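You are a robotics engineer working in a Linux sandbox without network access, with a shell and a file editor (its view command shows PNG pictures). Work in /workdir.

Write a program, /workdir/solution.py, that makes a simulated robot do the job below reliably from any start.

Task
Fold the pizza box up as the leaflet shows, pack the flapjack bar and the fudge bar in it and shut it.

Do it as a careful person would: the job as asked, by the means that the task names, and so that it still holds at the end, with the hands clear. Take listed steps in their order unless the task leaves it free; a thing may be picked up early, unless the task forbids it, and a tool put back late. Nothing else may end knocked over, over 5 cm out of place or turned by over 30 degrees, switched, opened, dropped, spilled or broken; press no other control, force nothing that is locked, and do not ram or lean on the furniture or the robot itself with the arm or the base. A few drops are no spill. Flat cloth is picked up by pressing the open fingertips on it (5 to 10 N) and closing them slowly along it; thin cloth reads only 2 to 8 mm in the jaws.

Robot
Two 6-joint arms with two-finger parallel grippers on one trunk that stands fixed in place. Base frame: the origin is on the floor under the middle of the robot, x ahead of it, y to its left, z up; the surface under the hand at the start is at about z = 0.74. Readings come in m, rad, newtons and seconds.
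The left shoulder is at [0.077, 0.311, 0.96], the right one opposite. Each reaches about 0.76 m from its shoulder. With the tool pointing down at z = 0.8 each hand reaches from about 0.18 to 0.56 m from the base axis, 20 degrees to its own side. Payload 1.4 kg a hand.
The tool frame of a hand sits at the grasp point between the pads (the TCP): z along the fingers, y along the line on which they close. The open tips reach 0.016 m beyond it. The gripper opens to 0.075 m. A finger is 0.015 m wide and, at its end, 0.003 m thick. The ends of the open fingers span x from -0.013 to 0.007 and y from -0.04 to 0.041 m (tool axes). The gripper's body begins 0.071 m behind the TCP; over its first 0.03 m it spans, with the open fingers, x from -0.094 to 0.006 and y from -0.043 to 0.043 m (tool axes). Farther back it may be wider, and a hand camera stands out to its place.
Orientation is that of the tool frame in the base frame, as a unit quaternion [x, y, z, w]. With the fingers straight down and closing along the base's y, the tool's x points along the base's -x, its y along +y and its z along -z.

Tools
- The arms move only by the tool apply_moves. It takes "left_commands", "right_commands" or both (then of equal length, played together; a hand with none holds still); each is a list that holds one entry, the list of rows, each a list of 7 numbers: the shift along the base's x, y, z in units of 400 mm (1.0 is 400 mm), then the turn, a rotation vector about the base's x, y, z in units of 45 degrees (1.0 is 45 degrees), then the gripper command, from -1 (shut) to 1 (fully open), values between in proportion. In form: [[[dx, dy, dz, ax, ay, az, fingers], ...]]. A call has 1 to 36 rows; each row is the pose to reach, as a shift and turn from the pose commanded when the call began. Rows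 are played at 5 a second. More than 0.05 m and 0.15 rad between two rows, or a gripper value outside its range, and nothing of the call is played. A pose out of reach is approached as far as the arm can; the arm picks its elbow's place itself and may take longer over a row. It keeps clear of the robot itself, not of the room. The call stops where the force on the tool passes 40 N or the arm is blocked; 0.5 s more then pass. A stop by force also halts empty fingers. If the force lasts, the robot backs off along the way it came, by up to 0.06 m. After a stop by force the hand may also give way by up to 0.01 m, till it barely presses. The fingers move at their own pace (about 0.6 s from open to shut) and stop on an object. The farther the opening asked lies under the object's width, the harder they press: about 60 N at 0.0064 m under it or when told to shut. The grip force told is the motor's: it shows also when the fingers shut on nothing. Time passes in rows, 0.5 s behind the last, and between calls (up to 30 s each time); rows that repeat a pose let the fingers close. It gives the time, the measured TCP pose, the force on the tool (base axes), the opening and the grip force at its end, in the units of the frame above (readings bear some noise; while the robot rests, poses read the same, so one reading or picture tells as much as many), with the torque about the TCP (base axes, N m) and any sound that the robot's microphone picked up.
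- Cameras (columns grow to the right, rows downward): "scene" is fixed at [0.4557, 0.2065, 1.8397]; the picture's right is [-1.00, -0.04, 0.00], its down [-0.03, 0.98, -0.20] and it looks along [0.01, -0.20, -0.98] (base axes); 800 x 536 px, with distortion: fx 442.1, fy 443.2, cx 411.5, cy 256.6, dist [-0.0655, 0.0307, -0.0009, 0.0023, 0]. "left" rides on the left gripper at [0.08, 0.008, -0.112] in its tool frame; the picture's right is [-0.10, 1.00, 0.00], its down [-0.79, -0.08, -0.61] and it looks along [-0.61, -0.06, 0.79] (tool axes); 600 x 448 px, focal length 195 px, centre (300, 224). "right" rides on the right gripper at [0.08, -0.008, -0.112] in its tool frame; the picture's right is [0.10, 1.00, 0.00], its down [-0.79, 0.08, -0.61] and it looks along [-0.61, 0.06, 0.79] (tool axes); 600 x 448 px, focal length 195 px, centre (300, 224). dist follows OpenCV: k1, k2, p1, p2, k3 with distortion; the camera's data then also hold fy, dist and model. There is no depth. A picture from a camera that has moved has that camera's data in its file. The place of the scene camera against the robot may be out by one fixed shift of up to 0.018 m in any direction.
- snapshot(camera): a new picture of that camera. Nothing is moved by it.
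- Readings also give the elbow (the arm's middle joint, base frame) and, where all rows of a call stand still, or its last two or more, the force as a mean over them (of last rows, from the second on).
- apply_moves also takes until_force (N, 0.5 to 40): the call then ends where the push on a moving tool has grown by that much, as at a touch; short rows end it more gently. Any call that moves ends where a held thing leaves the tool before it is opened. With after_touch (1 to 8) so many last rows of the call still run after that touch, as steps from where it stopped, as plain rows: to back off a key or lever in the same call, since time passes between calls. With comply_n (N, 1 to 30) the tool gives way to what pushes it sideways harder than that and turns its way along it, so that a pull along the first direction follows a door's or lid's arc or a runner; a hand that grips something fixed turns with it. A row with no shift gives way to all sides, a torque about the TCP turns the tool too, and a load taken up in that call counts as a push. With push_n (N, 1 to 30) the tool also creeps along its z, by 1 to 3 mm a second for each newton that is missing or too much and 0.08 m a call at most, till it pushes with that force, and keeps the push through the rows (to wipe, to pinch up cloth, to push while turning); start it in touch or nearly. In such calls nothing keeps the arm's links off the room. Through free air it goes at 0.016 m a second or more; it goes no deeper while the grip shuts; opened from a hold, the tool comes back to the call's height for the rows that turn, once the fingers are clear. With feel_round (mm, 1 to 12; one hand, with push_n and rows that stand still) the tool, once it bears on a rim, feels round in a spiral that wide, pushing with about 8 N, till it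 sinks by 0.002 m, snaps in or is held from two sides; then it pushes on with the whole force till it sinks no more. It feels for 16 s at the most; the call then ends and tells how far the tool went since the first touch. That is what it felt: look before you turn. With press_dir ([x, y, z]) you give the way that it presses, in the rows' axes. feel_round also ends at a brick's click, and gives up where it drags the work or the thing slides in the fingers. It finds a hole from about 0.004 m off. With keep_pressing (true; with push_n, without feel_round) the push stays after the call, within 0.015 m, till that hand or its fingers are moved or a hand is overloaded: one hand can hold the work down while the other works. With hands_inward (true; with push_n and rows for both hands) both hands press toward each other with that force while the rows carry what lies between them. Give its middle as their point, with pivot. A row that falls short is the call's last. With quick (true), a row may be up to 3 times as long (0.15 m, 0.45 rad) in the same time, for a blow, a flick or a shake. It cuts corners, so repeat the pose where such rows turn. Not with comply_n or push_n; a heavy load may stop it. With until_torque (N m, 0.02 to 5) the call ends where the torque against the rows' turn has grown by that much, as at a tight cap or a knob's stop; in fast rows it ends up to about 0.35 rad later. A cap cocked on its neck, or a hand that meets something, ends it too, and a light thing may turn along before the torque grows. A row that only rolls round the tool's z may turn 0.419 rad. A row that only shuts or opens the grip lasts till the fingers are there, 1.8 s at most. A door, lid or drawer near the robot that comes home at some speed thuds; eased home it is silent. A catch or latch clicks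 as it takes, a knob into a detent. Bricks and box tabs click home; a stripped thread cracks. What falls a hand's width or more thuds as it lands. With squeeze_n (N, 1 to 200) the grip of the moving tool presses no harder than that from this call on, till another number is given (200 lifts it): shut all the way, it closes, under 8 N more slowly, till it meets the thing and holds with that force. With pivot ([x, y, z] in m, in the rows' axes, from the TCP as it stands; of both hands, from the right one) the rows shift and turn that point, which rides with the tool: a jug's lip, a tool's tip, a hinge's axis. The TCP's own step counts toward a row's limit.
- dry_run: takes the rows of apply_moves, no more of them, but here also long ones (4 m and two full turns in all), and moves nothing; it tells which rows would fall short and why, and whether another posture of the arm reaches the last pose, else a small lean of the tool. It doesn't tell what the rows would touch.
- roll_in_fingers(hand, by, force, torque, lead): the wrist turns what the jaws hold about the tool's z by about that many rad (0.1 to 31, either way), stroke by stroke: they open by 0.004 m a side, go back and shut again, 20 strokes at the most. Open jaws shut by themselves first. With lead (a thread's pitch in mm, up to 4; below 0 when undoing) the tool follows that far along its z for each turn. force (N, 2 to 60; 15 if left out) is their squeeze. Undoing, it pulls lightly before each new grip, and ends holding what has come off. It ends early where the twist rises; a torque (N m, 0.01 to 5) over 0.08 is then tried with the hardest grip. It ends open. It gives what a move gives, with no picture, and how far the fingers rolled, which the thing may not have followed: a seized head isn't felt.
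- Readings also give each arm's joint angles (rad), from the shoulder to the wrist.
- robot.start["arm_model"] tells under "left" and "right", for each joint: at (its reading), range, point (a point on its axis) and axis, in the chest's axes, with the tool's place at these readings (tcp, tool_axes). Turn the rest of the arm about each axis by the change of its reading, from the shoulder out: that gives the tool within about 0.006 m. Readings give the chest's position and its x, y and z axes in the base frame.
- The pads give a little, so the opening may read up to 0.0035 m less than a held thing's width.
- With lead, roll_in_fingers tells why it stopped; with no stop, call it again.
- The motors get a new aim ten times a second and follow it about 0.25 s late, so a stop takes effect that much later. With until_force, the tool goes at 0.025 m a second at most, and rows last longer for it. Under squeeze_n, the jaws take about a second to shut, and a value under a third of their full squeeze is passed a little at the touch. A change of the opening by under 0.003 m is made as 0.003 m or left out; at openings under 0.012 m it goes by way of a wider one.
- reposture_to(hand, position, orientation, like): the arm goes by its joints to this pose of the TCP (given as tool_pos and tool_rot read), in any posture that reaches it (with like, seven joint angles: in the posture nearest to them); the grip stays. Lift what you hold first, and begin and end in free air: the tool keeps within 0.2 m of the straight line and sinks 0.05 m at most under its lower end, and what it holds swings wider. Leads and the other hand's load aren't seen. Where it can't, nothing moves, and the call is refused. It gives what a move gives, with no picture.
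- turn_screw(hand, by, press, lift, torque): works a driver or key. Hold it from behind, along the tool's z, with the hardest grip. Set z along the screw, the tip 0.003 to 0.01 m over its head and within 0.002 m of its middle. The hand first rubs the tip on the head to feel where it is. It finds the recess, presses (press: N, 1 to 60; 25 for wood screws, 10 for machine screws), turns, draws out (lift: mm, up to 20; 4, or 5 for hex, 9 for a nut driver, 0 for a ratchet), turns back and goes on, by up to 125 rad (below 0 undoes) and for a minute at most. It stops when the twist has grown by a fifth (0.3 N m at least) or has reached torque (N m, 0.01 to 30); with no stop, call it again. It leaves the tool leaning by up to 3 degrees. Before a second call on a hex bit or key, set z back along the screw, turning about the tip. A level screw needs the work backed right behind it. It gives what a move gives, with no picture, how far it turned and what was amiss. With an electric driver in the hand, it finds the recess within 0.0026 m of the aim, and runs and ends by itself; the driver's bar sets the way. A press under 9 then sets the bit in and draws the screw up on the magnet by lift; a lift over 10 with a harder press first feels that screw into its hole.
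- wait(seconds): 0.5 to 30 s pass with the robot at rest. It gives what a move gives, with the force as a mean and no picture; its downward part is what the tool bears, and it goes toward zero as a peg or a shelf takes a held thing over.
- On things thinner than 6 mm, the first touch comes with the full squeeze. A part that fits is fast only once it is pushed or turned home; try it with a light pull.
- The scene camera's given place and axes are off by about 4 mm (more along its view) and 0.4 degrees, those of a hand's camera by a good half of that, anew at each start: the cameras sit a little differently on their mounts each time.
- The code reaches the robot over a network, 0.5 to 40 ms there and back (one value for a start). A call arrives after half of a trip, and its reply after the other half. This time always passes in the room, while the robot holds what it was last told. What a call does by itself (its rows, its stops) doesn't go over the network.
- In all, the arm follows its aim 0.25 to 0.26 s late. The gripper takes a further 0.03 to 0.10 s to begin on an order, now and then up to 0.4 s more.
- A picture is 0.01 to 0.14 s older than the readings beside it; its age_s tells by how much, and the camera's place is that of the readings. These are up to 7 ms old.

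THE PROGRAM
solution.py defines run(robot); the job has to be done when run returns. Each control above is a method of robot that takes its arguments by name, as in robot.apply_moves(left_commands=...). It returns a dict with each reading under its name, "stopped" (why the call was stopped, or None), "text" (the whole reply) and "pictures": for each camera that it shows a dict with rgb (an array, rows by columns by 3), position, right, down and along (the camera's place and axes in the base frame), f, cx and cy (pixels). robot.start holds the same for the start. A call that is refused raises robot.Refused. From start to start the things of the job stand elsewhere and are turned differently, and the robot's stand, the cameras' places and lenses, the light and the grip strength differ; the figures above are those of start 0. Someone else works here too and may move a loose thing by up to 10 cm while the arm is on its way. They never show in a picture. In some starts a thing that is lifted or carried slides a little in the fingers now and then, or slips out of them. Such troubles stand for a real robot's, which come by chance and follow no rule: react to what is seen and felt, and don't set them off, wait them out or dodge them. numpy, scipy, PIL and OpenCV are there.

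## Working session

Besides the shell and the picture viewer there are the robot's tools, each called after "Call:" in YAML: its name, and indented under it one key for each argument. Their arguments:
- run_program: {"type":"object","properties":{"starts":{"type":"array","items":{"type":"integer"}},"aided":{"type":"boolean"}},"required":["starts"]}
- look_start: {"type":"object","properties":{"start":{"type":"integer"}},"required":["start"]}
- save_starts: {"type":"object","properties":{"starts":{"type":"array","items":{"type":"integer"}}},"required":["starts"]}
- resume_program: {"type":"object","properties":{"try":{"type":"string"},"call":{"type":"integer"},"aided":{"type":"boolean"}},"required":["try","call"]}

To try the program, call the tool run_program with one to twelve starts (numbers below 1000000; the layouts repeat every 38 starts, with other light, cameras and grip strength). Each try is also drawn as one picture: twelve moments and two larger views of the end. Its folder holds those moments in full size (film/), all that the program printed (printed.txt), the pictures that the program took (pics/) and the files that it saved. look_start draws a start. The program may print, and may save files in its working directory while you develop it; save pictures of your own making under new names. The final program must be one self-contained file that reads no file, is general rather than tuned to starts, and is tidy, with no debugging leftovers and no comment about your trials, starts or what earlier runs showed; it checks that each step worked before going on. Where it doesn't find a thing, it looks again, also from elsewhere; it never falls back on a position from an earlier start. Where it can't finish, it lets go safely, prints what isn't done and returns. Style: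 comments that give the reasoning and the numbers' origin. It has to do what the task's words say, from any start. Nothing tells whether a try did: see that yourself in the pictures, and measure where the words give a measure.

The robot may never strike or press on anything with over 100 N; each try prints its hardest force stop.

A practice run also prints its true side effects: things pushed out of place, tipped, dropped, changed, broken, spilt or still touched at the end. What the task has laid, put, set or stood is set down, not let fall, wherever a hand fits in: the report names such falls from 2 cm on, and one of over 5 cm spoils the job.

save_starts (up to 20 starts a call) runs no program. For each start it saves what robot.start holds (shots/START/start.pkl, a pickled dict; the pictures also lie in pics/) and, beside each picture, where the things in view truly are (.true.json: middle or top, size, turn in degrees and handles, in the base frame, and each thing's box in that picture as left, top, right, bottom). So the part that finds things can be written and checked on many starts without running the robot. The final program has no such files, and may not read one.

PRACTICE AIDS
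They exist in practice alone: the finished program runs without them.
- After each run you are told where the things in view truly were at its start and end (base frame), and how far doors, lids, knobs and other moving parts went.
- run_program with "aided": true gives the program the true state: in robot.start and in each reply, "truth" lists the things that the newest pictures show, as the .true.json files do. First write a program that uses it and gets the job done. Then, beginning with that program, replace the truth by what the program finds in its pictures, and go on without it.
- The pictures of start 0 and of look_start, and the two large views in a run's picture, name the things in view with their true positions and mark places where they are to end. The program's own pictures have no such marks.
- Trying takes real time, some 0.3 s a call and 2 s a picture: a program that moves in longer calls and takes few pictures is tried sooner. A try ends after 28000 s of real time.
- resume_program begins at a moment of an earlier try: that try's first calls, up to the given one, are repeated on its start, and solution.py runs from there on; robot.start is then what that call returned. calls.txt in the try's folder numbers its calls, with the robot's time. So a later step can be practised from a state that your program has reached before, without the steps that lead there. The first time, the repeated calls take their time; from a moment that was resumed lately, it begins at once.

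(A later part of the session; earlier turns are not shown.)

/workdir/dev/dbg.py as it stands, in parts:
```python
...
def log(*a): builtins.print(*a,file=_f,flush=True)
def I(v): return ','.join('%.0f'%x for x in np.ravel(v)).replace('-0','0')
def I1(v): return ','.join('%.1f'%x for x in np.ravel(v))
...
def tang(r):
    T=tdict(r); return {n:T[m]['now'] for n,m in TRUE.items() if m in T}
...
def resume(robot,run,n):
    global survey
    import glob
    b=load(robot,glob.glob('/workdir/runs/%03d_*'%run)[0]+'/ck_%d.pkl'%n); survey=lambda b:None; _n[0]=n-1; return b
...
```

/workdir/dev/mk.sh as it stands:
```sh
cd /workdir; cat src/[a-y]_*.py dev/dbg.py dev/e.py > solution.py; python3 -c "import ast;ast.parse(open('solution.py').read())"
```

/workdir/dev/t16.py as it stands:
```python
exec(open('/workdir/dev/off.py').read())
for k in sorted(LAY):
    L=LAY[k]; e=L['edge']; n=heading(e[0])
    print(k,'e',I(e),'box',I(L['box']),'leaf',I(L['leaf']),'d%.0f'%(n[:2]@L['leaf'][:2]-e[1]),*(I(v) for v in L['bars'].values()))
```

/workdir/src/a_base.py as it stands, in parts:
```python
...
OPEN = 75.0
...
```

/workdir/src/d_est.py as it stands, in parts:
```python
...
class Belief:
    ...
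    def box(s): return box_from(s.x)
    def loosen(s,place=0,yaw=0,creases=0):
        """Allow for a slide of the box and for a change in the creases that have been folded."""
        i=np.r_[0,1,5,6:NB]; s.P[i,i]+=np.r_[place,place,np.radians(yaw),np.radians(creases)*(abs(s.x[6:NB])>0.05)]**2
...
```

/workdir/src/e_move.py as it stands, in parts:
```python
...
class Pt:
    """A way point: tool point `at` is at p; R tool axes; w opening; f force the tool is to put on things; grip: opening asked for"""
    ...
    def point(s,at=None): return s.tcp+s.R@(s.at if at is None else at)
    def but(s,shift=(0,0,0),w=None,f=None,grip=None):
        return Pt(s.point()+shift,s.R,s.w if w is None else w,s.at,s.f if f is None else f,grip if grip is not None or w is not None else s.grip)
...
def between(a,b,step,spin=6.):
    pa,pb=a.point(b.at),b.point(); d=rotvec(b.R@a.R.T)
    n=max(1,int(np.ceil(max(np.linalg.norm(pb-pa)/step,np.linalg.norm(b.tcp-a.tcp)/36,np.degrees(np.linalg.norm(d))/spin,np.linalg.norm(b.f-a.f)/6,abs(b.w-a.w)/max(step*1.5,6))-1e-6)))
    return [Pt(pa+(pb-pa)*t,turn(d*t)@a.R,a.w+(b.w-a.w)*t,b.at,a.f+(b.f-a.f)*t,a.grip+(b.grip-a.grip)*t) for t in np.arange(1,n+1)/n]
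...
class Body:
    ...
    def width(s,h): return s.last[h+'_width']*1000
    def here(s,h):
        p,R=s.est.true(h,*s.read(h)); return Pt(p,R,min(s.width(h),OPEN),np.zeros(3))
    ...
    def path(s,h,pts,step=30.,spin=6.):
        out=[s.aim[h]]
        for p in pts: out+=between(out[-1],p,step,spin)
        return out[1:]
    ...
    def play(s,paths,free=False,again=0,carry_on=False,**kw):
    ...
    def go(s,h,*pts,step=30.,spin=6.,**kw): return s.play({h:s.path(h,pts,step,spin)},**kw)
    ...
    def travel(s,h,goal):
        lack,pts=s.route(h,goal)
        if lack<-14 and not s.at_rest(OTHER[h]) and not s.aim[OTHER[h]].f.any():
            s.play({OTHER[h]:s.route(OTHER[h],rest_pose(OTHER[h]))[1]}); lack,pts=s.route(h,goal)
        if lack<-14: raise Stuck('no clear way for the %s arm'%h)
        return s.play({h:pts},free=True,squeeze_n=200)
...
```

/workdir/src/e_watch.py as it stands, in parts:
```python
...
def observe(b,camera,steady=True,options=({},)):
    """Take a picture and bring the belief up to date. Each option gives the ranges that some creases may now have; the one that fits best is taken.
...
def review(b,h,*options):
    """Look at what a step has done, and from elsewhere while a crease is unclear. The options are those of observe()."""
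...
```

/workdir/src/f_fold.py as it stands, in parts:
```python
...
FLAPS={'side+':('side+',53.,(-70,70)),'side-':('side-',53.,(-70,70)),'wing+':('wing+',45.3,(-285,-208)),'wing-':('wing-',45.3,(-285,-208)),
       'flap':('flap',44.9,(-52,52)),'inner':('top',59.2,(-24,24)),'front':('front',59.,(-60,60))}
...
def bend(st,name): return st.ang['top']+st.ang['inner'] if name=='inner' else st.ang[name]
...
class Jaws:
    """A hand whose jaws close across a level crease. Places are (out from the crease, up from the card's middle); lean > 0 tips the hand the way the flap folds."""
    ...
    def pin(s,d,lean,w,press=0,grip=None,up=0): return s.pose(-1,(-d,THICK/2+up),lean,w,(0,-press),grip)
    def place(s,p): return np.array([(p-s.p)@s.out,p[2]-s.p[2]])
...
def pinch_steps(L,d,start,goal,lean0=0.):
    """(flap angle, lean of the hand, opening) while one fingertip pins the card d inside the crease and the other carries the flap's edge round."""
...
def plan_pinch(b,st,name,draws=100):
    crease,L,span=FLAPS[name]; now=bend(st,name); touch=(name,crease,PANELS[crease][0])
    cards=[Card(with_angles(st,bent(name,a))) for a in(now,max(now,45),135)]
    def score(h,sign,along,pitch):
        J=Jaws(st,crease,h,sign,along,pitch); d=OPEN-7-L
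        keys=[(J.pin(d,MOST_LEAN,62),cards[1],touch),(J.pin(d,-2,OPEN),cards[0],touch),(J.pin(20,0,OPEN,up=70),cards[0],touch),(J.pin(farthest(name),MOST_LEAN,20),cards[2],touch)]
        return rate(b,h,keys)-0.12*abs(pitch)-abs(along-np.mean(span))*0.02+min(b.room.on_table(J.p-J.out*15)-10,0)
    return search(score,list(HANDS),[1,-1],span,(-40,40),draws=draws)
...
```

```bash
cd /workdir; sed -n 1,75p runs/063_start0/out.txt | cut -c1-170; echo ------; cut -c1-170 runs/063_start26/out.txt | sed -n 1,60p
```

```text
survey 1 blan 0.96 436,-152,52 leaf 1.69 523,-356,-50 flap 0.59 532,100,122 fudg 0.69 608,224,174
  v1s none 0.91/303 B442,-146,53 
  v2l none 0.93/312  
  v3l none 0.83/207  
  v4r none 0.90/294  
  v5r none 0.91/237  
edge -45,178
@1 28.9
#pinch side- 13:r,-1,1,0  t29 cpu5
  v6r  0.95/217  
    catch r -1,-75,-1 e -2,-4,0 F 4,-3,17 w66/10 | 
    d14 50,37,62 r -2,-68,-6 e -3,5,-3 F 1,1,20 w43/0 | 
  v7r  0.90/223  
  v8r  0.95/208  
    catch r -2,-72,-1 e -3,0,-1 F -1,1,17 w64/11 | 
    d12 50,39,61 r -3,-67,-6 e -4,8,-2 F 1,1,20 w43/0 | 
  v9r  0.94/206  
    catch r -3,-76,-1 e -4,-5,-1 F -1,2,16 w62/7 | side-=2
    d10 50,36,59 r -2,-71,-6 e -3,6,-3 F 2,0,19 w40/0 | side-=5
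  v10r  0.96/192  
  v11r  0.93/185  
    catch r -3,-70,-1 e -4,2,0 F 4,-3,17 w68/8 | 
    d16 65,46,61 r -4,-64,-9 e -5,7,-4 F -3,4,25 w41/0 | 
  v12r  0.99/197  
  v13r  0.94/188  
@2 87.7
#pinch side- 13:r,-1,-5,0  t88 cpu8
  v14r  0.96/155  
    catch r -5,-72,0 e 0,-1,0 F 5,-4,17 w67/7 | 
    d15 63,46,61 r -5,-67,-9 e 0,4,-5 F 0,3,21 w40/0 | side-=6
  v15r  1.04/205  
  v16r  0.89/177  
    catch r -6,-71,0 e 0,0,0 F 2,-3,17 w65/9 | 
    d13 62,46,59 r -6,-68,-9 e -1,6,-5 F -2,3,22 w39/0 | 
  v17r  1.01/206  
    catch r -6,-72,0 e -1,0,0 F 3,-1,17 w64/7 | 
    d12 62,46,59 r -7,-69,-8 e -1,5,-4 F 0,3,23 w40/0 | 
  v18r  0.98/203  
  v19r  0.92/153  
    catch r -7,-71,0 e -2,0,0 F 2,-2,17 w63/8 | side-=8
    d11 62,46,58 r -8,-69,-8 e -2,6,-4 F 1,4,22 w39/0 | 
  v20r  0.96/203  
@3 143.2
#pinch side- 13:r,-1,-5,0  t143 cpu10
  v21r  0.87/149  
    catch r -6,-73,0 e -1,-2,0 F 5,-3,17 w67/6 | 
    d15 65,46,60 r -5,-70,-8 e 0,2,-4 F -1,2,22 w41/0 | side-=12
  v22r  0.99/159  
  v23r  0.88/159  
    d16 70,45,59 r -4,-73,-4 e 2,-3,0 F 1,-3,20 w49/13 | side-=54 B438,-141,54
  v24r  0.98/151 side-=26 
    d20 145,46,14 r -6,-83,8 e -1,-16,13 F -1,-2,25 w44/7 | side-=78 B431,-137,55
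  v25r  0.95/269 side-=45 
   !! row 33 (right hand): the held thing left the tool|o 
    d30 145,46,20 r -6,-60,-6 e -1,-3,-1 F -4,0,25 w10/0 | side-=136 fear-=-3 bear-=-3 B426,-133,55
  v26r  0.77/162 side-=78 fear-=-1 bear-=-1 
@4 210.3
#pinch side+ 12:r,1,-2,-13  t210 cpu12
  v27r  0.88/188  
    catch r -5,77,-5 e -3,6,-4 F -2,2,31 w57/16 | 
    d5 50,42,56 r -1,80,-7 e 1,-2,-3 F 3,-2,21 w36/0 | side+=12
  v28r  0.89/157  
    d16 70,46,59 r 1,77,-3 e 2,7,1 F 3,2,21 w48/13 | side+=60
  v29r  0.91/260 side+=31 
@5 234.5
#crease side+ 15:l,-1,32,0,-16 hold -75,-50,0,-2,4,34 t234 cpu14
  v30r  0.86/368  
    hold r -76,-45,1 e 2,8,-2 F 1,2,19 w0/46 | 
  v31l  0.81/243  
    at85 l 33,110,37 e 1,19,-3 F 0,8,0 w34/2 | side+=59
    at130 l 35,89,24 e 3,25,-10 F 1,11,2 w34/2 | side+=80
    held l 33,88,-2 e 3,44,-26 F 1,13,20 w34/3 | side+=78
  v32l  0.76/249 side+=43 
  v33l  0.78/293  
@6 266.9
------
survey 1 blan 0.84 412,-184,85 leaf 1.83 698,-164,4 flap 0.54 436,176,120 fudg 0.53 584,184,78
  v1s none 0.87/250 B404,-175,85 
  v2l none 0.85/268  
  v3l none 0.83/214  
  v4r none 0.87/274  
  v5r none 0.74/202  
edge 0,282
@1 34.9
#pinch side- 13:r,-1,0,0  t35 cpu5
  v6r  0.73/184  
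    catch r 0,-74,-3 e 0,-2,-3 F -1,0,16 w60/7 | 
    d8 50,40,58 r 1,-74,-10 e 2,5,-6 F -2,3,20 w40/0 | side-=12
  v7r  0.72/153  
    d16 70,46,59 r 4,-73,-9 e 4,-2,-4 F -1,4,21 w49/12 | side-=57 B399,-174,85
  v8r  0.72/214 side-=28 
    d21 145,46,15 r 3,-82,5 e 3,-16,9 F -4,-1,20 w42/11 | side-=85 B393,-173,86
  v9r  0.77/250 side-=48 B387,-173,87 
    d32 145,46,21 r 3,-57,-7 e 3,-3,-3 F 0,0,16 w13/4 | side-=138 fear-=-8 bear-=-8
  v10r  0.59/223 side-=81 fear-=-0 bear-=-0 
@2 96.4
pinch side+ only -1
  places 5 best 9
shift 388,-177,87 -> 440,-110,75 4:s,r,-1,-1,-23,0 side- 1
  v11r  0.76/162  
    grasp r -1,-89,37 e 0,2,0 F 0,2,0 w3/13 | 
    there r 51,-134,37 e 0,2,0 F -1,-1,3 w3/13 | side-=83 B439,-108,76
  v12r  0.94/185 side-=81 
@3 110.4
#pinch side+ 9:r,1,25,-28  t110 cpu10
  v13r  0.81/177  
    catch r 19,78,-6 e -6,7,-5 F -6,4,27 w68/13 | 
    d16 50,35,64 r 19,69,-6 e -6,-2,-3 F 0,0,16 w48/0 | 
  v14r  0.84/180  
    catch r 21,74,-4 e -3,3,-3 F -6,4,26 w67/14 | 
    d15 50,37,63 r 21,65,-7 e -4,-6,-4 F 1,2,19 w45/0 | side+=3 B434,-106,76
  v15r  0.89/188  
    catch r 18,81,-6 e -6,9,-6 F -7,3,28 w67/6 | 
    d15 50,32,63 r 18,68,-7 e -7,-4,-4 F 1,-1,19 w44/0 | side+=6
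  v16r  0.85/188  
    catch r 22,72,-3 e -2,1,-2 F -4,4,26 w66/15 | 
    d14 63,46,60 r 20,74,-4 e -4,1,0 F 1,1,19 w53/0 | side+=55
  v17r  0.83/150 side+=24 
@4 151.6
#crease side+ 13:r,1,22,0,-21 hold 120,-53,0,10,-13,100 t152 cpu12
  v18l  0.86/193  
    hold l 126,-46,-4 e 6,6,-7 F 1,7,21 w0/41 | 
  v19r  0.73/158  
    at85 r 9,100,37 e -12,9,-3 F -6,5,0 w34/2 | front=2 back=-2 side+=60 B445,-116,80 TILT2
    at130 r 11,81,29 e -11,17,-5 F -3,6,2 w34/2 | front=-0 back=-0 side+=77
    held r 8,77,-3 e -21,31,-27 F 0,9,14 w34/2 | side+=74
  v20r  0.72/263 side+=40 B451,-120,82 ERR bear+:-20~12
  v21r  0.87/381  
@5 187.5
#crease side+ 12:r,1,-34,0,-13 hold 76,-14,0,23,-23,3 t188 cpu14
  v22l  0.81/353  
    hold l 81,-10,-2 e 4,3,-4 F 1,-1,21 w0/40 | 
  v23r  0.80/319  
    at85 r -38,98,39 e -3,7,-1 F -2,5,0 w34/1 | side+=71
    at130 r -42,79,29 e -8,15,-4 F -3,8,1 w34/2 | side+=84 B459,-123,86
    held r -45,78,-3 e -16,33,-27 F 0,7,11 w34/2 | side+=82
```

View /workdir/start0/pics/000_scene.png

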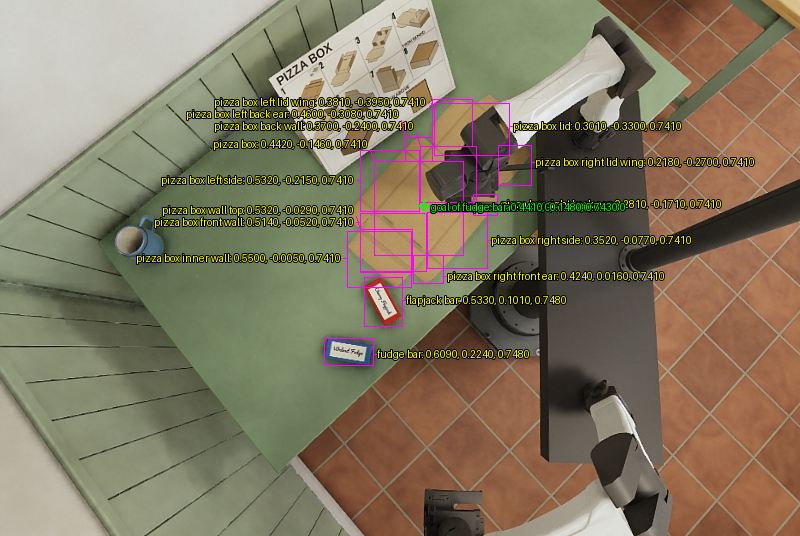

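```bash
cd /workdir; sed -n 1,24p runs/063_start0/calls.txt | cut -c1-150; cat dev/ed.py; cat dev/off.py; python3 dev/t16.py | cut -c1-160
```

```text
1 1.8 s apply_moves
2 4.1 s apply_moves
3 4.1 s snapshot
4 5.8 s snapshot
5 5.8 s snapshot
6 10.3 s apply_moves
7 10.3 s snapshot
8 14.3 s apply_moves
9 14.3 s snapshot
10 18.1 s apply_moves
11 21.0 s apply_moves
12 21.0 s snapshot
13 25.8 s apply_moves
14 25.8 s snapshot
15 28.9 s apply_moves
16 34.0 s apply_moves
17 34.0 s snapshot
18 35.0 s apply_moves
19 38.2 s apply_moves
20 40.5 s apply_moves
21 42.7 s apply_moves
22 42.7 s snapshot
23 46.6 s apply_moves
24 46.6 s snapshot
def sub(path,old_start,old_end,new):
    s=open(path).read(); i=s.index(old_start); j=s.index(old_end,i) if old_end else len(s)
    open(path,'w').write(s[:i]+new+s[j:])
def rp(path,*pairs):
    s=open(path).read()
    for a,b in pairs:
        assert a in s,a
        s=s.replace(a,b)
    open(path,'w').write(s)
A,B,C,T,D,R,M,W,F,G,H,I,J=('/workdir/src/%s.py'%n for n in'a_base b_box c_see c_tour d_est d_room e_move e_watch f_fold g_place h_lid i_bars j_job'.split())
import pickle,glob,json,sys,time
exec(''.join(open(f).read() for f in sorted(glob.glob('/workdir/src/[a-y]_*.py'))))
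np.set_printoptions(suppress=True,linewidth=200,precision=1)
I=lambda v:','.join('%.0f'%x for x in np.ravel(v))
log=lambda *a:None
LAY=pickle.load(open('/workdir/dev/layouts.pkl','rb')); LAY[14]['edge']=(0,175); LAY[29]['edge']=(-45,172); LAY[34]['edge']=(-45,122); LAY[27]['edge']=(-45,125)
class R0: pass
def body(k):
    r=R0(); r.start=pickle.load(open(f'/workdir/shots/{k}/start.pkl','rb')); b=Body(r); L=LAY[k]; b.room=Room(L['edge'],L['leaf'],dict(L['bars']))
    b.est.x[:2]=L['box'][:2]; b.est.x[5]=np.radians(L['box'][2]); b.aim={h:rest_pose(h) for h in HANDS}; return b
def fmt(r): return '%.0f:'%r[0]+','.join(x[0] if isinstance(x,str) else I(x) for x in r[1])
def at(place,ang={}): return State([*place[:2],TABLE],rot(Z,place[2]),ang)
0 e -46,168 box 442,-146,53 leaf 523,-356,-50 d452 533,101,121 609,224,173
1 e 0,222 box 388,-151,66 leaf 721,-183,2 d497 337,70,-144 563,134,123
2 e -45,178 box 393,-17,41 leaf 599,-305,-57 d461 594,215,-124 683,70,73
3 e -45,226 box 504,-237,59 leaf 649,-363,-38 d490 592,110,-95 674,19,-139
4 e -46,176 box 464,-81,22 leaf 580,-279,-48 d430 650,298,-121 669,141,-150
5 e 0,270 box 483,-130,52 leaf 732,-241,0 d462 450,160,-120 621,150,104
6 e 0,274 box 507,-208,119 leaf 763,-121,-10 d489 420,98,2 494,229,-23
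8 e -44,232 box 397,-204,50 leaf 492,-444,-56 d430 618,-24,30 673,123,-129
9 e -45,172 box 403,-129,26 leaf 647,-292,-53 d492 570,179,94 670,77,99
10 e -46,130 box 351,-53,70 leaf 530,-327,-34 d475 584,187,-2 717,48,-7
11 e -45,178 box 389,-167,40 leaf 516,-325,-52 d417 502,139,-36 599,2,-126
12 e -45,214 box 374,-202,47 leaf 439,-491,-32 d444 540,-28,136 672,-162,-21
13 e -45,120 box 351,-205,51 leaf 441,-335,-42 d429 459,143,-34 693,10,-80
14 e 0,175 box 317,-191,110 leaf 576,-171,6 d401 477,87,-7 516,217,120
15 e -44,222 box 424,-205,8 leaf 613,-398,-48 d494 591,108,-151 470,36,-6
16 e 0,210 box 387,-144,68 leaf 679,-142,-8 d469 295,195,30 592,143,103
17 e 0,278 box 506,-183,76 leaf 716,-248,-14 d438 348,101,-95 582,195,95
18 e -45,120 box 367,-144,20 leaf 526,-256,-40 d433 492,161,-122 583,69,-179
19 e -46,118 box 361,-73,37 leaf 528,-229,-55 d415 603,250,-25 697,121,144
20 e 1,180 box 354,-170,83 leaf 682,-155,-4 d499 369,93,178 511,202,54
21 e -45,178 box 404,-72,34 leaf 611,-308,-51 d472 610,226,-43 703,18,-155
22 e -44,122 box 326,-121,46 leaf 431,-361,-48 d438 581,-79,174 506,96,-142
23 e -45,122 box 352,-190,28 leaf 549,-317,-40 d490 534,136,-25 595,-25,1
24 e -45,122 box 280,-162,15 leaf 605,-312,-44 d526 496,137,18 640,-6,-104
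25 e -45,178 box 379,-199,39 leaf 566,-331,-46 d456 485,147,31 565,117,-134
26 e -0,280 box 404,-175,85 leaf 698,-163,4 d419 431,183,121 575,191,79
27 e -45,125 box 403,-56,55 leaf 637,-238,-31 d494 604,123,158 723,187,107
28 e -45,226 box 397,-239,55 leaf 494,-447,-48 d439 535,74,81 677,-158,107
29 e -45,172 box 406,-162,63 leaf 475,-395,-42 d443 417,118,-122 642,1,-149
30 e -44,118 box 334,-205,25 leaf 387,-382,-51 d426 423,124,145 568,81,155
31 e -46,224 box 436,-156,19 leaf 579,-394,-25 d463 579,79,-151 662,-33,-43
32 e -45,164 box 399,-108,14 leaf 601,-241,-32 d431 511,172,45 670,117,-12
33 e -45,122 box 396,-158,26 leaf 584,-225,-48 d450 558,104,-144 660,70,-165
34 e -45,122 box 268,-172,61 leaf 509,-348,-42 d484 586,119,-119 607,-99,18
35 e 0,324 box 505,-211,78 leaf 742,-329,9 d415 442,86,-58 543,187,-178
36 e -44,132 box 255,-121,42 leaf 475,-322,-54 d432 485,116,-30 537,-71,82
37 e -0,280 box 470,-183,53 leaf 765,-129,9 d486 440,118,-70 584,145,30
```

```bash
cd /workdir; cat > dev/e.py <<'EOF'
def trial(b,name,how,lean0,press,squeeze,mid,leans=(2,4,6,8,10),spare=7,down=3):
    crease,L,_=FLAPS[name]; st=b.est.box(); J=Jaws(st,crease,*how); h=J.h
    d=OPEN-spare-L; S=pinch_steps(L,d,0,50,lean0); w0=OPEN
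    above=J.pin(d,lean0,w0,up=12)
    b.go(h,above,step=15,free=True,squeeze_n=200)
    off=(above.point()-b.here(h).point(above.at))*[1,1,0]
    def P(lean,w,f,grip=None,m=mid):
        pt=J.pin(d,lean,w,f,grip,up=-down)
        at=pt.at+Y*J.sign*w*m
        return Pt(pt.point(at),pt.R,pt.w,at,pt.f,pt.grip)
    rows=b.path(h,[J.pin(d,lean0,w0,up=-3).but(off*0.7)],step=12); rows+=rows[-1:]+between(rows[-1],P(lean0,w0,press),12); rows+=rows[-1:]
    b.play({h:rows},again=2,squeeze_n=squeeze)
    def tag():
        me=b.here(h); y=me.R[:,1]*J.sign; a=J.place(me.point(J.tip-Y*J.sign*me.w/2)); c=J.place(me.point(J.tip+Y*J.sign*me.w/2))
        return 'lean%.1f in%s out%s F%s w%.1f/%.0f a%.1f'%(np.degrees(np.arcsin(y[2])),I1(a),I1(c),I([np.array(b.last[h+'_force'])@J.out,b.last[h+'_force'][2]]),b.width(h),b.last[h+'_finger_force'],tang(b.last)[name])
    log('--',lean0,press,squeeze,mid,tag())
    rows=between(b.aim[h],P(lean0,S[0,2],press,S[0,2]-20),2.7); rows+=rows[-1:]*3
    b.play({h:rows},again=2,squeeze_n=squeeze); log('  c',tag()); w=b.width(h)
    for lean in leans:
        b.play({h:[P(lean,w,press,w-20,0)]*2},again=2,squeeze_n=squeeze); log('  %d'%lean,tag())
        if tang(b.last)[name]>9 or b.width(h)<w-8: break
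    b.go(h,J.pin(d,0,OPEN,press*0.5),J.pin(d,0,OPEN,3),J.pin(d,0,OPEN,up=20),step=15,spin=8,squeeze_n=200,again=1,carry_on=True)
    b.est.loosen(place=4,yaw=1); observe(b,h,False)
def run(robot):
    b=resume(robot,63,1); name='side-'; how=('right',-1,1,0); h='right'
    b.travel(h,Jaws(b.est.box(),name,*how).pin(15,0,OPEN,up=30)); observe(b,h)
    for v in((-3.8,21,11,0),(-1,21,11,0.5),(-3.8,21,11,0.5),(-1,21,6,0.5),(-1,21,18,0.5),(-7,21,11,0),(-1,30,11,0.5)):
        trial(b,name,how,*v)
EOF
sh dev/mk.sh
```

```text
(no output)
```

Call:
resume_program:
  try: "063_start0"
  call: 15
  aided: true

```text
start 0: the program ran to its end; ended at 99 s after 57 calls; force stops 0; side effects: none; picture: runs/064_start0/film.png
truly, at the start (base frame, m): pizza box middle [0.442, -0.146, 0.741], turned 143.0 degrees; flapjack bar middle [0.533, 0.101, 0.748], turned 121.0 degrees; pizza box inside top [0.441, -0.148, 0.743], turned 143.0 degrees; fudge bar middle [0.609, 0.224, 0.748], turned 173.0 degrees; pizza box right side middle [0.352, -0.077, 0.741], turned to 0.0 degrees (shut 90.0, open 0.0); pizza box right back ear middle [0.281, -0.171, 0.741], turned to 0.0 degrees (shut 90.0, open 0.0); pizza box back wall middle [0.37, -0.24, 0.741], turned to -0.0 degrees (shut 90.0, open 0.0); pizza box right front ear middle [0.424, 0.016, 0.741], turned to -0.0 degrees (shut 90.0, open 0.0); pizza box right lid wing middle [0.218, -0.27, 0.741], turned to 0.0 degrees (shut 90.0, open 0.0); pizza box lid middle [0.301, -0.33, 0.741], turned to 0.0 degrees (shut 90.0, open 0.0); pizza box front wall middle [0.514, -0.052, 0.741], turned to -0.0 degrees (shut 90.0, open 0.0); pizza box wall top middle [0.532, -0.029, 0.741], turned to -0.0 degrees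 (shut 90.0, open 0.0); pizza box left back ear middle [0.46, -0.308, 0.741], turned to 0.0 degrees (shut 90.0, open 0.0); pizza box left side middle [0.532, -0.215, 0.741], turned to 0.0 degrees (shut 90.0, open 0.0); pizza box inner wall middle [0.55, -0.005, 0.741], turned to -0.0 degrees (shut 90.0, open 0.0); pizza box left lid wing middle [0.381, -0.395, 0.741], turned to 0.0 degrees (shut 90.0, open 0.0)
truly, at the end (base frame, m): pizza box middle [0.437, -0.144, 0.741], turned 143.0 degrees; flapjack bar middle [0.533, 0.101, 0.748], turned 121.0 degrees; pizza box inside top [0.436, -0.145, 0.743], turned 143.0 degrees; fudge bar middle [0.609, 0.224, 0.748], turned 173.0 degrees; pizza box left side middle [0.527, -0.212, 0.742], turned to 0.0 degrees (shut 90.0, open 0.0); pizza box left back ear middle [0.456, -0.306, 0.742], turned to 0.0 degrees (shut 90.0, open 0.0); pizza box left front ear middle [0.598, -0.119, 0.742], turned to 0.1 degrees (shut 90.0, open 0.0); pizza box back wall middle [0.366, -0.238, 0.742], turned to 0.0 degrees (shut 90.0, open 0.0); pizza box front wall middle [0.508, -0.05, 0.742], turned to 0.1 degrees (shut 90.0, open 0.0); pizza box wall top middle [0.526, -0.026, 0.742], turned to -0.0 degrees (shut 90.0, open 0.0); pizza box inner wall middle [0.544, -0.002, 0.742], turned to -0.0 degrees (shut 90.0, open 0.0); leaflet middle [0.588, -0.426, 0.873], turned -139.0 degrees; pizza box right side middle [0.347, -0.076, 0.742], turned to 0.1 degrees (shut 90.0, open 0.0); pizza box left lid wing middle [0.377, -0.393, 0.742], turned to 0.0 degrees (shut 90.0, open 0.0); pizza box right back ear middle [0.276, -0.17, 0.742], turned to 0.1 degrees (shut 90.0, open 0.0); pizza box right front ear middle [0.418, 0.018, 0.742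], turned to 0.1 degrees (shut 90.0, open 0.0)
truly, parts that move: pizza box right side turns from 90 (shut) to 0 (open) degrees: 0 at the start, 0 to 0.1 on the way, 0.1 at the end; pizza box right back ear turns from 90 (shut) to 0 (open) degrees: 0 at the start, 0 to 0.1 on the way, 0.1 at the end; pizza box back wall turns from 90 (shut) to 0 (open) degrees: -0 at the start, -0 to -0 on the way, 0 at the end; pizza box right front ear turns from 90 (shut) to 0 (open) degrees: -0 at the start, -0 to 0.1 on the way, 0.1 at the end; pizza box right lid wing turns from 90 (shut) to 0 (open) degrees: 0 at the start, 0 to 0 on the way, 0 at the end; pizza box lid turns from 90 (shut) to 0 (open) degrees: 0 at the start, 0 to 0 on the way, 0 at the end; pizza box front wall turns from 90 (shut) to 0 (open) degrees: -0 at the start, -0 to 0.1 on the way, 0.1 at the end; pizza box wall top turns from 90 (shut) to 0 (open) degrees: -0 at the start, -0 to -0 on the way, -0 at the end
```

```bash
cd /workdir; cat runs/064*/out.txt | cut -c1-170
```

```text
  v1r  0.93/218 B442,-146,53 
-- -3.8 21 11 0 lean-2.4 in-14.9,-2.6 out59.8,-5.8 F-1,17 w74.7/0 a0.0
  c lean-2.6 in-12.8,-2.4 out55.3,-5.5 F4,17 w68.2/9 a0.0
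  2 lean2.0 in-14.5,-2.2 out53.5,0.1 F4,18 w68.0/8 a5.9
  4 lean3.9 in-14.7,-2.3 out53.1,2.3 F3,19 w68.0/8 a8.6
  6 lean5.5 in-15.0,-1.9 out52.5,4.6 F3,19 w67.8/7 a10.8
  v2r  0.77/179  
-- -1 21 11 0.5 lean-2.2 in-17.2,-4.5 out57.4,-7.4 F4,21 w74.7/0 a0.0
  c lean-2.4 in-17.5,-3.2 out50.4,-6.0 F6,18 w68.0/16 a0.4
  2 lean1.6 in-15.9,-2.8 out51.9,-0.9 F3,18 w67.8/14 a5.3
  4 lean3.6 in-16.4,-2.8 out51.3,1.5 F3,17 w67.8/14 a7.9
  6 lean5.5 in-16.8,-2.5 out50.5,3.9 F4,18 w67.6/13 a10.5
  v3r  0.88/189  
-- -3.8 21 11 0.5 lean-3.8 in-16.2,-2.8 out58.1,-7.8 F-4,19 w74.5/0 a0.0
  c lean-2.9 in-9.4,-3.6 out52.6,-6.8 F1,18 w62.1/8 a-0.0
  2 lean3.1 in-8.3,-2.9 out51.3,0.4 F4,18 w59.7/10 a6.9
  4 lean4.6 in-8.5,-2.8 out50.8,2.0 F3,18 w59.5/10 a8.7
  6 lean6.7 in-8.8,-2.9 out50.3,4.0 F4,18 w59.5/8 a11.0
  v4r  0.77/174  
-- -1 21 6 0.5 lean-2.5 in-17.3,-4.9 out57.5,-8.2 F3,20 w74.9/0 a0.0
  c lean-2.5 in-18.8,-4.5 out49.5,-7.5 F4,18 w68.4/5 a0.1
  2 lean1.6 in-17.2,-3.8 out51.0,-1.8 F3,18 w68.2/5 a5.2
  4 lean3.4 in-17.8,-3.5 out50.3,0.5 F3,18 w68.2/4 a7.6
  6 lean5.3 in-17.9,-3.4 out49.8,2.9 F3,18 w68.0/4 a9.2
  v5r  0.89/180  
-- -1 21 18 0.5 lean-2.7 in-18.6,-4.3 out56.2,-7.8 F2,21 w74.9/0 a0.0
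  c lean-2.6 in-19.3,-3.6 out50.0,-6.8 F4,18 w69.3/11 a0.2
  2 lean1.7 in-18.1,-3.2 out51.1,-1.1 F4,18 w69.2/18 a5.4
  4 lean3.6 in-18.3,-2.9 out50.6,1.5 F3,19 w69.0/17 a8.1
  6 lean5.5 in-18.4,-3.0 out50.0,3.6 F3,18 w68.8/15 a10.5
  v6r  0.85/189  
-- -7 21 11 0 lean-5.0 in-13.8,-0.6 out60.4,-7.1 F-1,18 w74.5/0 a-0.0
  c lean-3.2 in-0.4,-3.9 out54.2,-6.9 F4,17 w54.7/6 a-0.0
  2 lean4.7 in-0.5,-3.2 out49.8,0.9 F5,18 w50.5/11 a7.5
  4 lean6.6 in-0.9,-3.2 out49.2,2.6 F5,17 w50.5/11 a9.3
  v7r  0.87/192  
-- -1 30 11 0.5 lean-2.5 in-19.7,-6.3 out54.9,-9.6 F5,26 w74.7/0 a0.1
  c lean-2.7 in-19.8,-6.2 out49.7,-9.5 F3,25 w69.5/12 a0.6
  2 lean2.1 in-17.7,-5.8 out51.6,-3.3 F4,25 w69.3/12 a6.4
  4 lean3.6 in-18.3,-5.7 out50.9,-1.4 F4,25 w69.3/10 a8.4
  6 lean5.2 in-18.8,-5.5 out50.2,0.7 F5,26 w69.2/10 a10.7
  v8r  0.86/184 B437,-144,53 
```

```bash
cd /workdir; cat > dev/e.py <<'EOF'
def trial(b,name,how,lean0,press,squeeze,mid,spare=7,down=3,per=1):
    crease,L,_=FLAPS[name]; st=b.est.box(); J=Jaws(st,crease,*how); h=J.h; now=max(bend(st,name),0)
    d=OPEN-spare-L; S=pinch_steps(L,d,now,50,lean0); w0=OPEN
    above=J.pin(d,lean0,w0,up=12)
    b.go(h,above,step=15,free=True,squeeze_n=200)
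    off=(above.point()-b.here(h).point(above.at))*[1,1,0]
    def P(lean,w,f,grip=None,m=mid):
        pt=J.pin(d,lean,w,f,grip,up=-down-max(lean,0)/12)
        at=pt.at+Y*J.sign*w*m
        return Pt(pt.point(at),pt.R,pt.w,at,pt.f,pt.grip)
    rows=b.path(h,[J.pin(d,lean0,w0,up=-3).but(off*0.7)],step=12); rows+=rows[-1:]+between(rows[-1],P(lean0,w0,press),12); rows+=rows[-1:]
    b.play({h:rows},again=2,squeeze_n=squeeze)
    def tag():
        me=b.here(h); y=me.R[:,1]*J.sign; a=J.place(me.point(J.tip-Y*J.sign*me.w/2)); c=J.place(me.point(J.tip+Y*J.sign*me.w/2))
        return 'lean%.1f in%s out%s F%s w%.1f/%.0f a%.1f'%(np.degrees(np.arcsin(y[2])),I1(a),I1(c),I([np.array(b.last[h+'_force'])@J.out,b.last[h+'_force'][2]]),b.width(h),b.last[h+'_finger_force'],tang(b.last)[name])
    log('--',lean0,press,squeeze,mid,tag())
    rows=between(b.aim[h],P(lean0,S[0,2],press,S[0,2]-20),2.7); rows+=rows[-1:]*3
    b.play({h:rows},again=2,squeeze_n=squeeze); log('  c',tag()); d=b.width(h)+1-L; S=pinch_steps(L,d,now,50,lean0)
    for k in range(4,len(S),4):
        th,lean,w=S[k]
        b.play({h:[P(lean,w,press,w-20,0)]},again=2,squeeze_n=squeeze); log('  %d %.0f'%(th,lean),tag())
        if b.width(h)<w-8: break
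    b.go(h,J.pin(d,lean,OPEN,press*0.5),J.pin(d,0,OPEN,3),J.pin(d,0,OPEN,up=50),step=15,spin=8,squeeze_n=200,again=1,carry_on=True)
    review(b,h,{name:(-2,35)})
def run(robot):
    b=resume(robot,63,1); name='side-'; how=('right',-1,1,0); h='right'
    b.travel(h,Jaws(b.est.box(),name,*how).pin(15,0,OPEN,up=30)); observe(b,h)
    trial(b,name,how,-3.8,21,11,0)
    for name in ('side+',):
        how=plan_pinch(b,b.est.box(),name)[1]; h=how[0]; log(how)
        b.travel(h,Jaws(b.est.box(),name,*how).pin(15,0,OPEN,up=30)); observe(b,h)
        trial(b,name,how,-3.8,21,11,0)
EOF
sh dev/mk.sh
```

```text
(no output)
```

Call:
resume_program:
  try: "063_start0"
  call: 15
  aided: true

```text
start 0: the program ran to its end; ended at 64 s after 28 calls; force stops 0; side effects: none; picture: runs/065_start0/film.png
truly, at the start (base frame, m): pizza box middle [0.442, -0.146, 0.741], turned 143.0 degrees; flapjack bar middle [0.533, 0.101, 0.748], turned 121.0 degrees; pizza box inside top [0.441, -0.148, 0.743], turned 143.0 degrees; fudge bar middle [0.609, 0.224, 0.748], turned 173.0 degrees; pizza box right side middle [0.352, -0.077, 0.741], turned to 0.0 degrees (shut 90.0, open 0.0); pizza box right back ear middle [0.281, -0.171, 0.741], turned to 0.0 degrees (shut 90.0, open 0.0); pizza box back wall middle [0.37, -0.24, 0.741], turned to -0.0 degrees (shut 90.0, open 0.0); pizza box right front ear middle [0.424, 0.016, 0.741], turned to -0.0 degrees (shut 90.0, open 0.0); pizza box right lid wing middle [0.218, -0.27, 0.741], turned to 0.0 degrees (shut 90.0, open 0.0); pizza box lid middle [0.301, -0.33, 0.741], turned to 0.0 degrees (shut 90.0, open 0.0); pizza box front wall middle [0.514, -0.052, 0.741], turned to -0.0 degrees (shut 90.0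, open 0.0); pizza box wall top middle [0.532, -0.029, 0.741], turned to -0.0 degrees (shut 90.0, open 0.0); pizza box left back ear middle [0.46, -0.308, 0.741], turned to 0.0 degrees (shut 90.0, open 0.0); pizza box left side middle [0.532, -0.215, 0.741], turned to 0.0 degrees (shut 90.0, open 0.0); pizza box inner wall middle [0.55, -0.005, 0.741], turned to -0.0 degrees (shut 90.0, open 0.0); pizza box left lid wing middle [0.381, -0.395, 0.741], turned to 0.0 degrees (shut 90.0, open 0.0)
truly, at the end (base frame, m): pizza box middle [0.441, -0.145, 0.742], turned 143.0 degrees; flapjack bar middle [0.533, 0.101, 0.748], turned 121.0 degrees; pizza box inside top [0.44, -0.147, 0.743], turned 143.0 degrees; fudge bar middle [0.609, 0.224, 0.748], turned 173.0 degrees; pizza box right side middle [0.351, -0.076, 0.744], turned to 5.7 degrees (shut 90.0, open 0.0); pizza box right front ear middle [0.422, 0.017, 0.744], turned to 0.0 degrees (shut 90.0, open 0.0); pizza box front wall middle [0.513, -0.051, 0.742], turned to 0.1 degrees (shut 90.0, open 0.0); pizza box wall top middle [0.531, -0.028, 0.742], turned to 0.0 degrees (shut 90.0, open 0.0); pizza box right back ear middle [0.279, -0.17, 0.744], turned to 0.0 degrees (shut 90.0, open 0.0); pizza box inner wall middle [0.549, -0.004, 0.742], turned to -0.0 degrees (shut 90.0, open 0.0); pizza box back wall middle [0.369, -0.239, 0.742], turned to -0.0 degrees (shut 90.0, open 0.0); pizza box left side middle [0.53, -0.214, 0.742], turned to 0.0 degrees (shut 90.0, open 0.0); pizza box left front ear middle [0.602, -0.121, 0.742], turned to 0.0 degrees (shut 90.0, open 0.0); pizza box right lid wing middle [0.216, -0.269, 0.742], turned to 0.0 degrees (shut 90.0, open 0.0); pizza box left back ear middle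 [0.459, -0.307, 0.742], turned to 0.0 degrees (shut 90.0, open 0.0); pizza box lid middle [0.3, -0.329, 0.741], turned to 0.0 degrees (shut 90.0, open 0.0)
truly, parts that move: pizza box right side turns from 90 (shut) to 0 (open) degrees: 0 at the start, 0 to 23.9 on the way, 5.7 at the end; pizza box right back ear turns from 90 (shut) to 0 (open) degrees: 0 at the start, 0 to 0 on the way, 0 at the end; pizza box back wall turns from 90 (shut) to 0 (open) degrees: -0 at the start, -0 to -0 on the way, -0 at the end; pizza box right front ear turns from 90 (shut) to 0 (open) degrees: -0 at the start, -0 to -0 on the way, 0 at the end; pizza box right lid wing turns from 90 (shut) to 0 (open) degrees: 0 at the start, 0 to 0 on the way, 0 at the end; pizza box lid turns from 90 (shut) to 0 (open) degrees: 0 at the start, 0 to 0 on the way, 0 at the end; pizza box front wall turns from 90 (shut) to 0 (open) degrees: -0 at the start, -0 to 0.1 on the way, 0.1 at the end; pizza box wall top turns from 90 (shut) to 0 (open) degrees: -0 at the start, -0 to -0 on the way, 0 at the end
```

```bash
cd /workdir; cat runs/065*/out.txt | cut -c1-170
```

```text
  v1r  0.93/209 B442,-146,53 
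-- -3.8 21 11 0 lean-2.5 in-14.8,-2.6 out59.8,-5.8 F-1,17 w74.7/0 a0.0
  c lean-2.6 in-12.9,-2.4 out55.4,-5.5 F3,17 w68.4/10 a0.0
  4 -1 lean-0.2 in-14.4,-2.2 out53.8,-2.5 F4,18 w68.2/10 a2.9
  8 2 lean2.4 in-14.4,-2.1 out53.5,0.8 F5,18 w68.0/9 a6.5
  12 5 lean5.1 in-15.1,-1.9 out52.7,4.1 F5,18 w68.0/8 a10.3
  16 8 lean8.3 in-12.6,-2.0 out46.8,6.7 F-2,18 w60.0/0 a0.0
  v2r  0.90/224  
['right', 1, -3.478445289746842, -7.8177308426602306]
  v3r  0.88/197  
-- -3.8 21 11 0 lean-1.6 in-10.7,-1.7 out63.8,-3.8 F-5,24 w74.5/0 a0.0
  c lean-2.0 in-6.7,-1.5 out54.7,-3.6 F0,23 w61.4/8 a0.0
  4 -0 lean-1.2 in-7.5,-1.3 out53.9,-2.5 F4,22 w61.4/8 a0.9
  8 3 lean2.4 in-7.6,-1.2 out53.6,1.4 F4,22 w61.2/7 a5.1
  12 6 lean5.6 in-5.6,-1.3 out52.4,4.4 F3,22 w58.3/7 a8.2
  16 10 lean8.9 in-6.1,-0.9 out51.3,8.1 F4,21 w58.1/7 a12.2
  20 13 lean12.8 in-4.3,-0.7 out50.0,11.6 F4,23 w55.7/9 a16.0
  24 17 lean16.2 in-4.6,-0.9 out48.7,14.5 F2,22 w55.5/8 a19.8
  28 20 lean19.8 in-5.4,-0.6 out46.7,18.1 F4,22 w55.3/7 a23.9
  32 24 lean24.1 in1.2,-0.9 out37.9,15.6 F2,20 w40.3/0 a4.6
  v4r  0.88/206 side+=6 
  v5r  0.90/206  
```

```bash
cd /workdir; cat > dev/e.py <<'EOF'
def trial(b,name,how,lean0,press,squeeze,mid,spare=7,down=3,top=15.5,inc=1):
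    crease,L,_=FLAPS[name]; st=b.est.box(); J=Jaws(st,crease,*how); h=J.h; now=0
    d=OPEN-spare-L; S=pinch_steps(L,d,now,50,lean0); w0=OPEN
    above=J.pin(d,lean0,w0,up=12)
    b.go(h,above,step=15,free=True,squeeze_n=200)
    off=(above.point()-b.here(h).point(above.at))*[1,1,0]
    def P(lean,w,f,grip=None,m=mid):
        pt=J.pin(d,lean,w,f,grip,up=-down-max(lean,0)/12)
        at=pt.at+Y*J.sign*w*m
        return Pt(pt.point(at),pt.R,pt.w,at,pt.f,pt.grip)
    rows=b.path(h,[J.pin(d,lean0,w0,up=-3).but(off*0.7)],step=12); rows+=rows[-1:]+between(rows[-1],P(lean0,w0,press),12); rows+=rows[-1:]
    b.play({h:rows},again=2,squeeze_n=squeeze)
    def tag():
        me=b.here(h); y=me.R[:,1]*J.sign; a=J.place(me.point(J.tip-Y*J.sign*me.w/2)); c=J.place(me.point(J.tip+Y*J.sign*me.w/2))
        return '[%.1f w%.1f/%.0f a%.1f]'%(np.degrees(np.arcsin(y[2])),b.width(h),b.last[h+'_finger_force'],tang(b.last)[name])
    out=[]
    rows=between(b.aim[h],P(lean0,S[0,2],press,S[0,2]-20),2.7); rows+=rows[-1:]*3
    b.play({h:rows},again=2,squeeze_n=squeeze); out.append(tag()); d=b.width(h)+1-L; S=pinch_steps(L,d,now,50,lean0)
    for k in [5,10]+list(range(12,len(S),inc)):
        th,lean,w=S[k]
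        b.play({h:[P(lean,w,press,w-20,0)]},again=2,squeeze_n=squeeze); out.append(tag())
        if b.width(h)<w-8 or tang(b.last)[name]>top: break
    log('--',how,lean0,press,squeeze,mid,*out)
    b.go(h,J.pin(d,lean,OPEN,press*0.5),J.pin(d,0,OPEN,3),J.pin(d,0,OPEN,up=20),step=15,spin=8,squeeze_n=200,again=1,carry_on=True)
    b.est.loosen(place=4,yaw=1); observe(b,h,False)
def run(robot):
    b=resume(robot,63,1); name='side-'; how=('right',-1,1,0); h='right'
    b.travel(h,Jaws(b.est.box(),name,*how).pin(15,0,OPEN,up=30)); observe(b,h)
    trial(b,name,how,-3.8,21,11,0)
    trial(b,name,how,-3.8,21,5,0)
    trial(b,name,how,-2,28,11,0.5)
    trial(b,name,how,-2,28,20,0.5)
    trial(b,name,('right',-1,1,20),-2,21,11,0.5)
    trial(b,name,('right',-1,1,-20),-2,21,11,0.5)
EOF
sh dev/mk.sh
```

```text
(no output)
```

Call:
resume_program:
  try: "063_start0"
  call: 15
  aided: true

```text
start 0: the program ran to its end; ended at 110 s after 71 calls; force stops 8, the hardest at 57 N; side effects: none; picture: runs/066_start0/film.png
truly, at the start (base frame, m): pizza box middle [0.442, -0.146, 0.741], turned 143.0 degrees; flapjack bar middle [0.533, 0.101, 0.748], turned 121.0 degrees; pizza box inside top [0.441, -0.148, 0.743], turned 143.0 degrees; fudge bar middle [0.609, 0.224, 0.748], turned 173.0 degrees; pizza box right side middle [0.352, -0.077, 0.741], turned to 0.0 degrees (shut 90.0, open 0.0); pizza box right back ear middle [0.281, -0.171, 0.741], turned to 0.0 degrees (shut 90.0, open 0.0); pizza box back wall middle [0.37, -0.24, 0.741], turned to -0.0 degrees (shut 90.0, open 0.0); pizza box right front ear middle [0.424, 0.016, 0.741], turned to -0.0 degrees (shut 90.0, open 0.0); pizza box right lid wing middle [0.218, -0.27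, 0.741], turned to 0.0 degrees (shut 90.0, open 0.0); pizza box lid middle [0.301, -0.33, 0.741], turned to 0.0 degrees (shut 90.0, open 0.0); pizza box front wall middle [0.514, -0.052, 0.741], turned to -0.0 degrees (shut 90.0, open 0.0); pizza box wall top middle [0.532, -0.029, 0.741], turned to -0.0 degrees (shut 90.0, open 0.0); pizza box left back ear middle [0.46, -0.308, 0.741], turned to 0.0 degrees (shut 90.0, open 0.0); pizza box left side middle [0.532, -0.215, 0.741], turned to 0.0 degrees (shut 90.0, open 0.0); pizza box inner wall middle [0.55, -0.005, 0.741], turned to -0.0 degrees (shut 90.0, open 0.0); pizza box left lid wing middle [0.381, -0.395, 0.741], turned to 0.0 degrees (shut 90.0, open 0.0)
truly, at the end (base frame, m): pizza box middle [0.439, -0.159, 0.742], turned 143.0 degrees; flapjack bar middle [0.534, 0.103, 0.748], turned 124.0 degrees; pizza box inside top [0.438, -0.16, 0.743], turned 143.0 degrees; fudge bar middle [0.609, 0.224, 0.748], turned 173.0 degrees; pizza box left side middle [0.529, -0.226, 0.742], turned to 1.9 degrees (shut 90.0, open 0.0); pizza box left back ear middle [0.459, -0.321, 0.743], turned to 1.1 degrees (shut 90.0, open 0.0); pizza box left front ear middle [0.599, -0.132, 0.743], turned to 1.0 degrees (shut 90.0, open 0.0); pizza box back wall middle [0.368, -0.254, 0.742], turned to 0.0 degrees (shut 90.0, open 0.0); pizza box front wall middle [0.509, -0.064, 0.742], turned to 0.0 degrees (shut 90.0, open 0.0); pizza box wall top middle [0.527, -0.04, 0.742], turned to 0.0 degrees (shut 90.0, open 0.0); leaflet middle [0.588, -0.426, 0.873], turned -139.0 degrees; pizza box inner wall middle [0.545, -0.016, 0.742], turned to 0.0 degrees (shut 90.0, open 0.0); pizza box right side middle [0.348, -0.091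, 0.742], turned to 0.0 degrees (shut 90.0, open 0.0); pizza box left lid wing middle [0.381, -0.408, 0.742], turned to 0.1 degrees (shut 90.0, open 0.0); pizza box right back ear middle [0.278, -0.186, 0.742], turned to 0.0 degrees (shut 90.0, open 0.0); pizza box lid middle [0.301, -0.344, 0.742], turned to -0.0 degrees (shut 90.0, open 0.0)
truly, parts that move: pizza box right side turns from 90 (shut) to 0 (open) degrees: 0 at the start, 0 to 0.1 on the way, 0 at the end; pizza box right back ear turns from 90 (shut) to 0 (open) degrees: 0 at the start, 0 to 0 on the way, 0 at the end; pizza box back wall turns from 90 (shut) to 0 (open) degrees: -0 at the start, -0 to -0 on the way, 0 at the end; pizza box right front ear turns from 90 (shut) to 0 (open) degrees: -0 at the start, -0 to -0 on the way, 0 at the end; pizza box right lid wing turns from 90 (shut) to 0 (open) degrees: 0 at the start, 0 to 0 on the way, 0 at the end; pizza box lid turns from 90 (shut) to 0 (open) degrees: 0 at the start, 0 to 0 on the way, -0 at the end; pizza box front wall turns from 90 (shut) to 0 (open) degrees: -0 at the start, -0 to 0.1 on the way, 0 at the end; pizza box wall top turns from 90 (shut) to 0 (open) degrees: -0 at the start, -0 to -0 on the way, 0 at the end
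```

```bash
cd /workdir; cat runs/066*/out.txt | cut -c1-370
```

```text
  v1r  0.92/217 B442,-146,53 
-- ('right', -1, 1, 0) -3.8 21 11 0 [-2.3 w64.8/7 a0.4] [0.2 w64.8/7 a3.4] [4.7 w59.9/9 a7.8] [5.9 w59.7/8 a9.1] [6.7 w57.2/0 a0.0]
  v2r  0.89/188  
-- ('right', -1, 1, 0) -3.8 21 5 0 [-2.4 w67.1/9 a0.1] [0.0 w66.9/8 a3.1] [3.9 w66.7/8 a8.2] [5.1 w66.7/7 a9.9] [5.8 w66.7/7 a10.8] [6.6 w66.5/6 a11.8] [7.2 w66.5/6 a12.5] [8.0 w66.3/5 a13.3] [8.6 w55.5/0 a0.1]
  v3r  0.78/170  
-- ('right', -1, 1, 0) -2 28 11 0.5 [-3.0 w67.6/13 a0.2] [1.7 w67.6/12 a5.7] [5.3 w67.3/10 a10.6] [6.5 w67.3/10 a12.4] [7.1 w67.1/9 a13.3] [7.9 w67.1/8 a14.2] [8.7 w67.1/8 a15.2] [9.2 w66.9/8 a16.0]
  v4r  0.88/190 B437,-144,53 
-- ('right', -1, 1, 0) -2 28 20 0.5 [-2.9 w69.7/18 a0.2] [1.9 w69.5/17 a6.1] [5.2 w69.2/18 a10.8] [6.6 w69.2/16 a12.8] [6.6 w69.2/16 a12.9] [8.0 w69.0/18 a14.8] [8.4 w68.8/18 a15.4] [8.7 w68.8/17 a15.8]
  v5r  0.83/169 side-=2 
   !! row 4 (right hand):  limit at 40 N (the readings ar 
   !! row 6 (right hand):  limit at 40 N (the readings ar 
   !! row 5 (right hand):  limit at 47 N (the readings ar 
   !! row 4 (right hand):  limit at 57 N (the readings ar 
   !! row 6 (right hand):  limit at 49 N (the readings ar 
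   !! row 5 (right hand):  limit at 47 N (the readings ar 
   !! row 3 (right hand):  limit at 46 N (the readings ar 
   !! row 3 (right hand):  limit at 50 N (the readings ar 
   !! row 3 (right hand): the arm was blocked (hand on so 
-- ('right', -1, 1, 20) -2 21 11 0.5 [3.5 w48.6/0 a1.3] [8.3 w29.8/0 a1.3]
  v6r  0.97/182 B436,-158,53 
-- ('right', -1, 1, -20) -2 21 11 0.5 [-2.3 w62.5/10 a1.3] [0.7 w62.5/9 a4.7] [4.6 w62.3/7 a9.8] [6.2 w62.1/7 a11.6] [7.4 w61.0/11 a13.0] [8.0 w61.0/11 a13.8] [9.0 w60.8/10 a14.9] [9.8 w60.6/10 a16.0]
  v7r  0.94/171  
```

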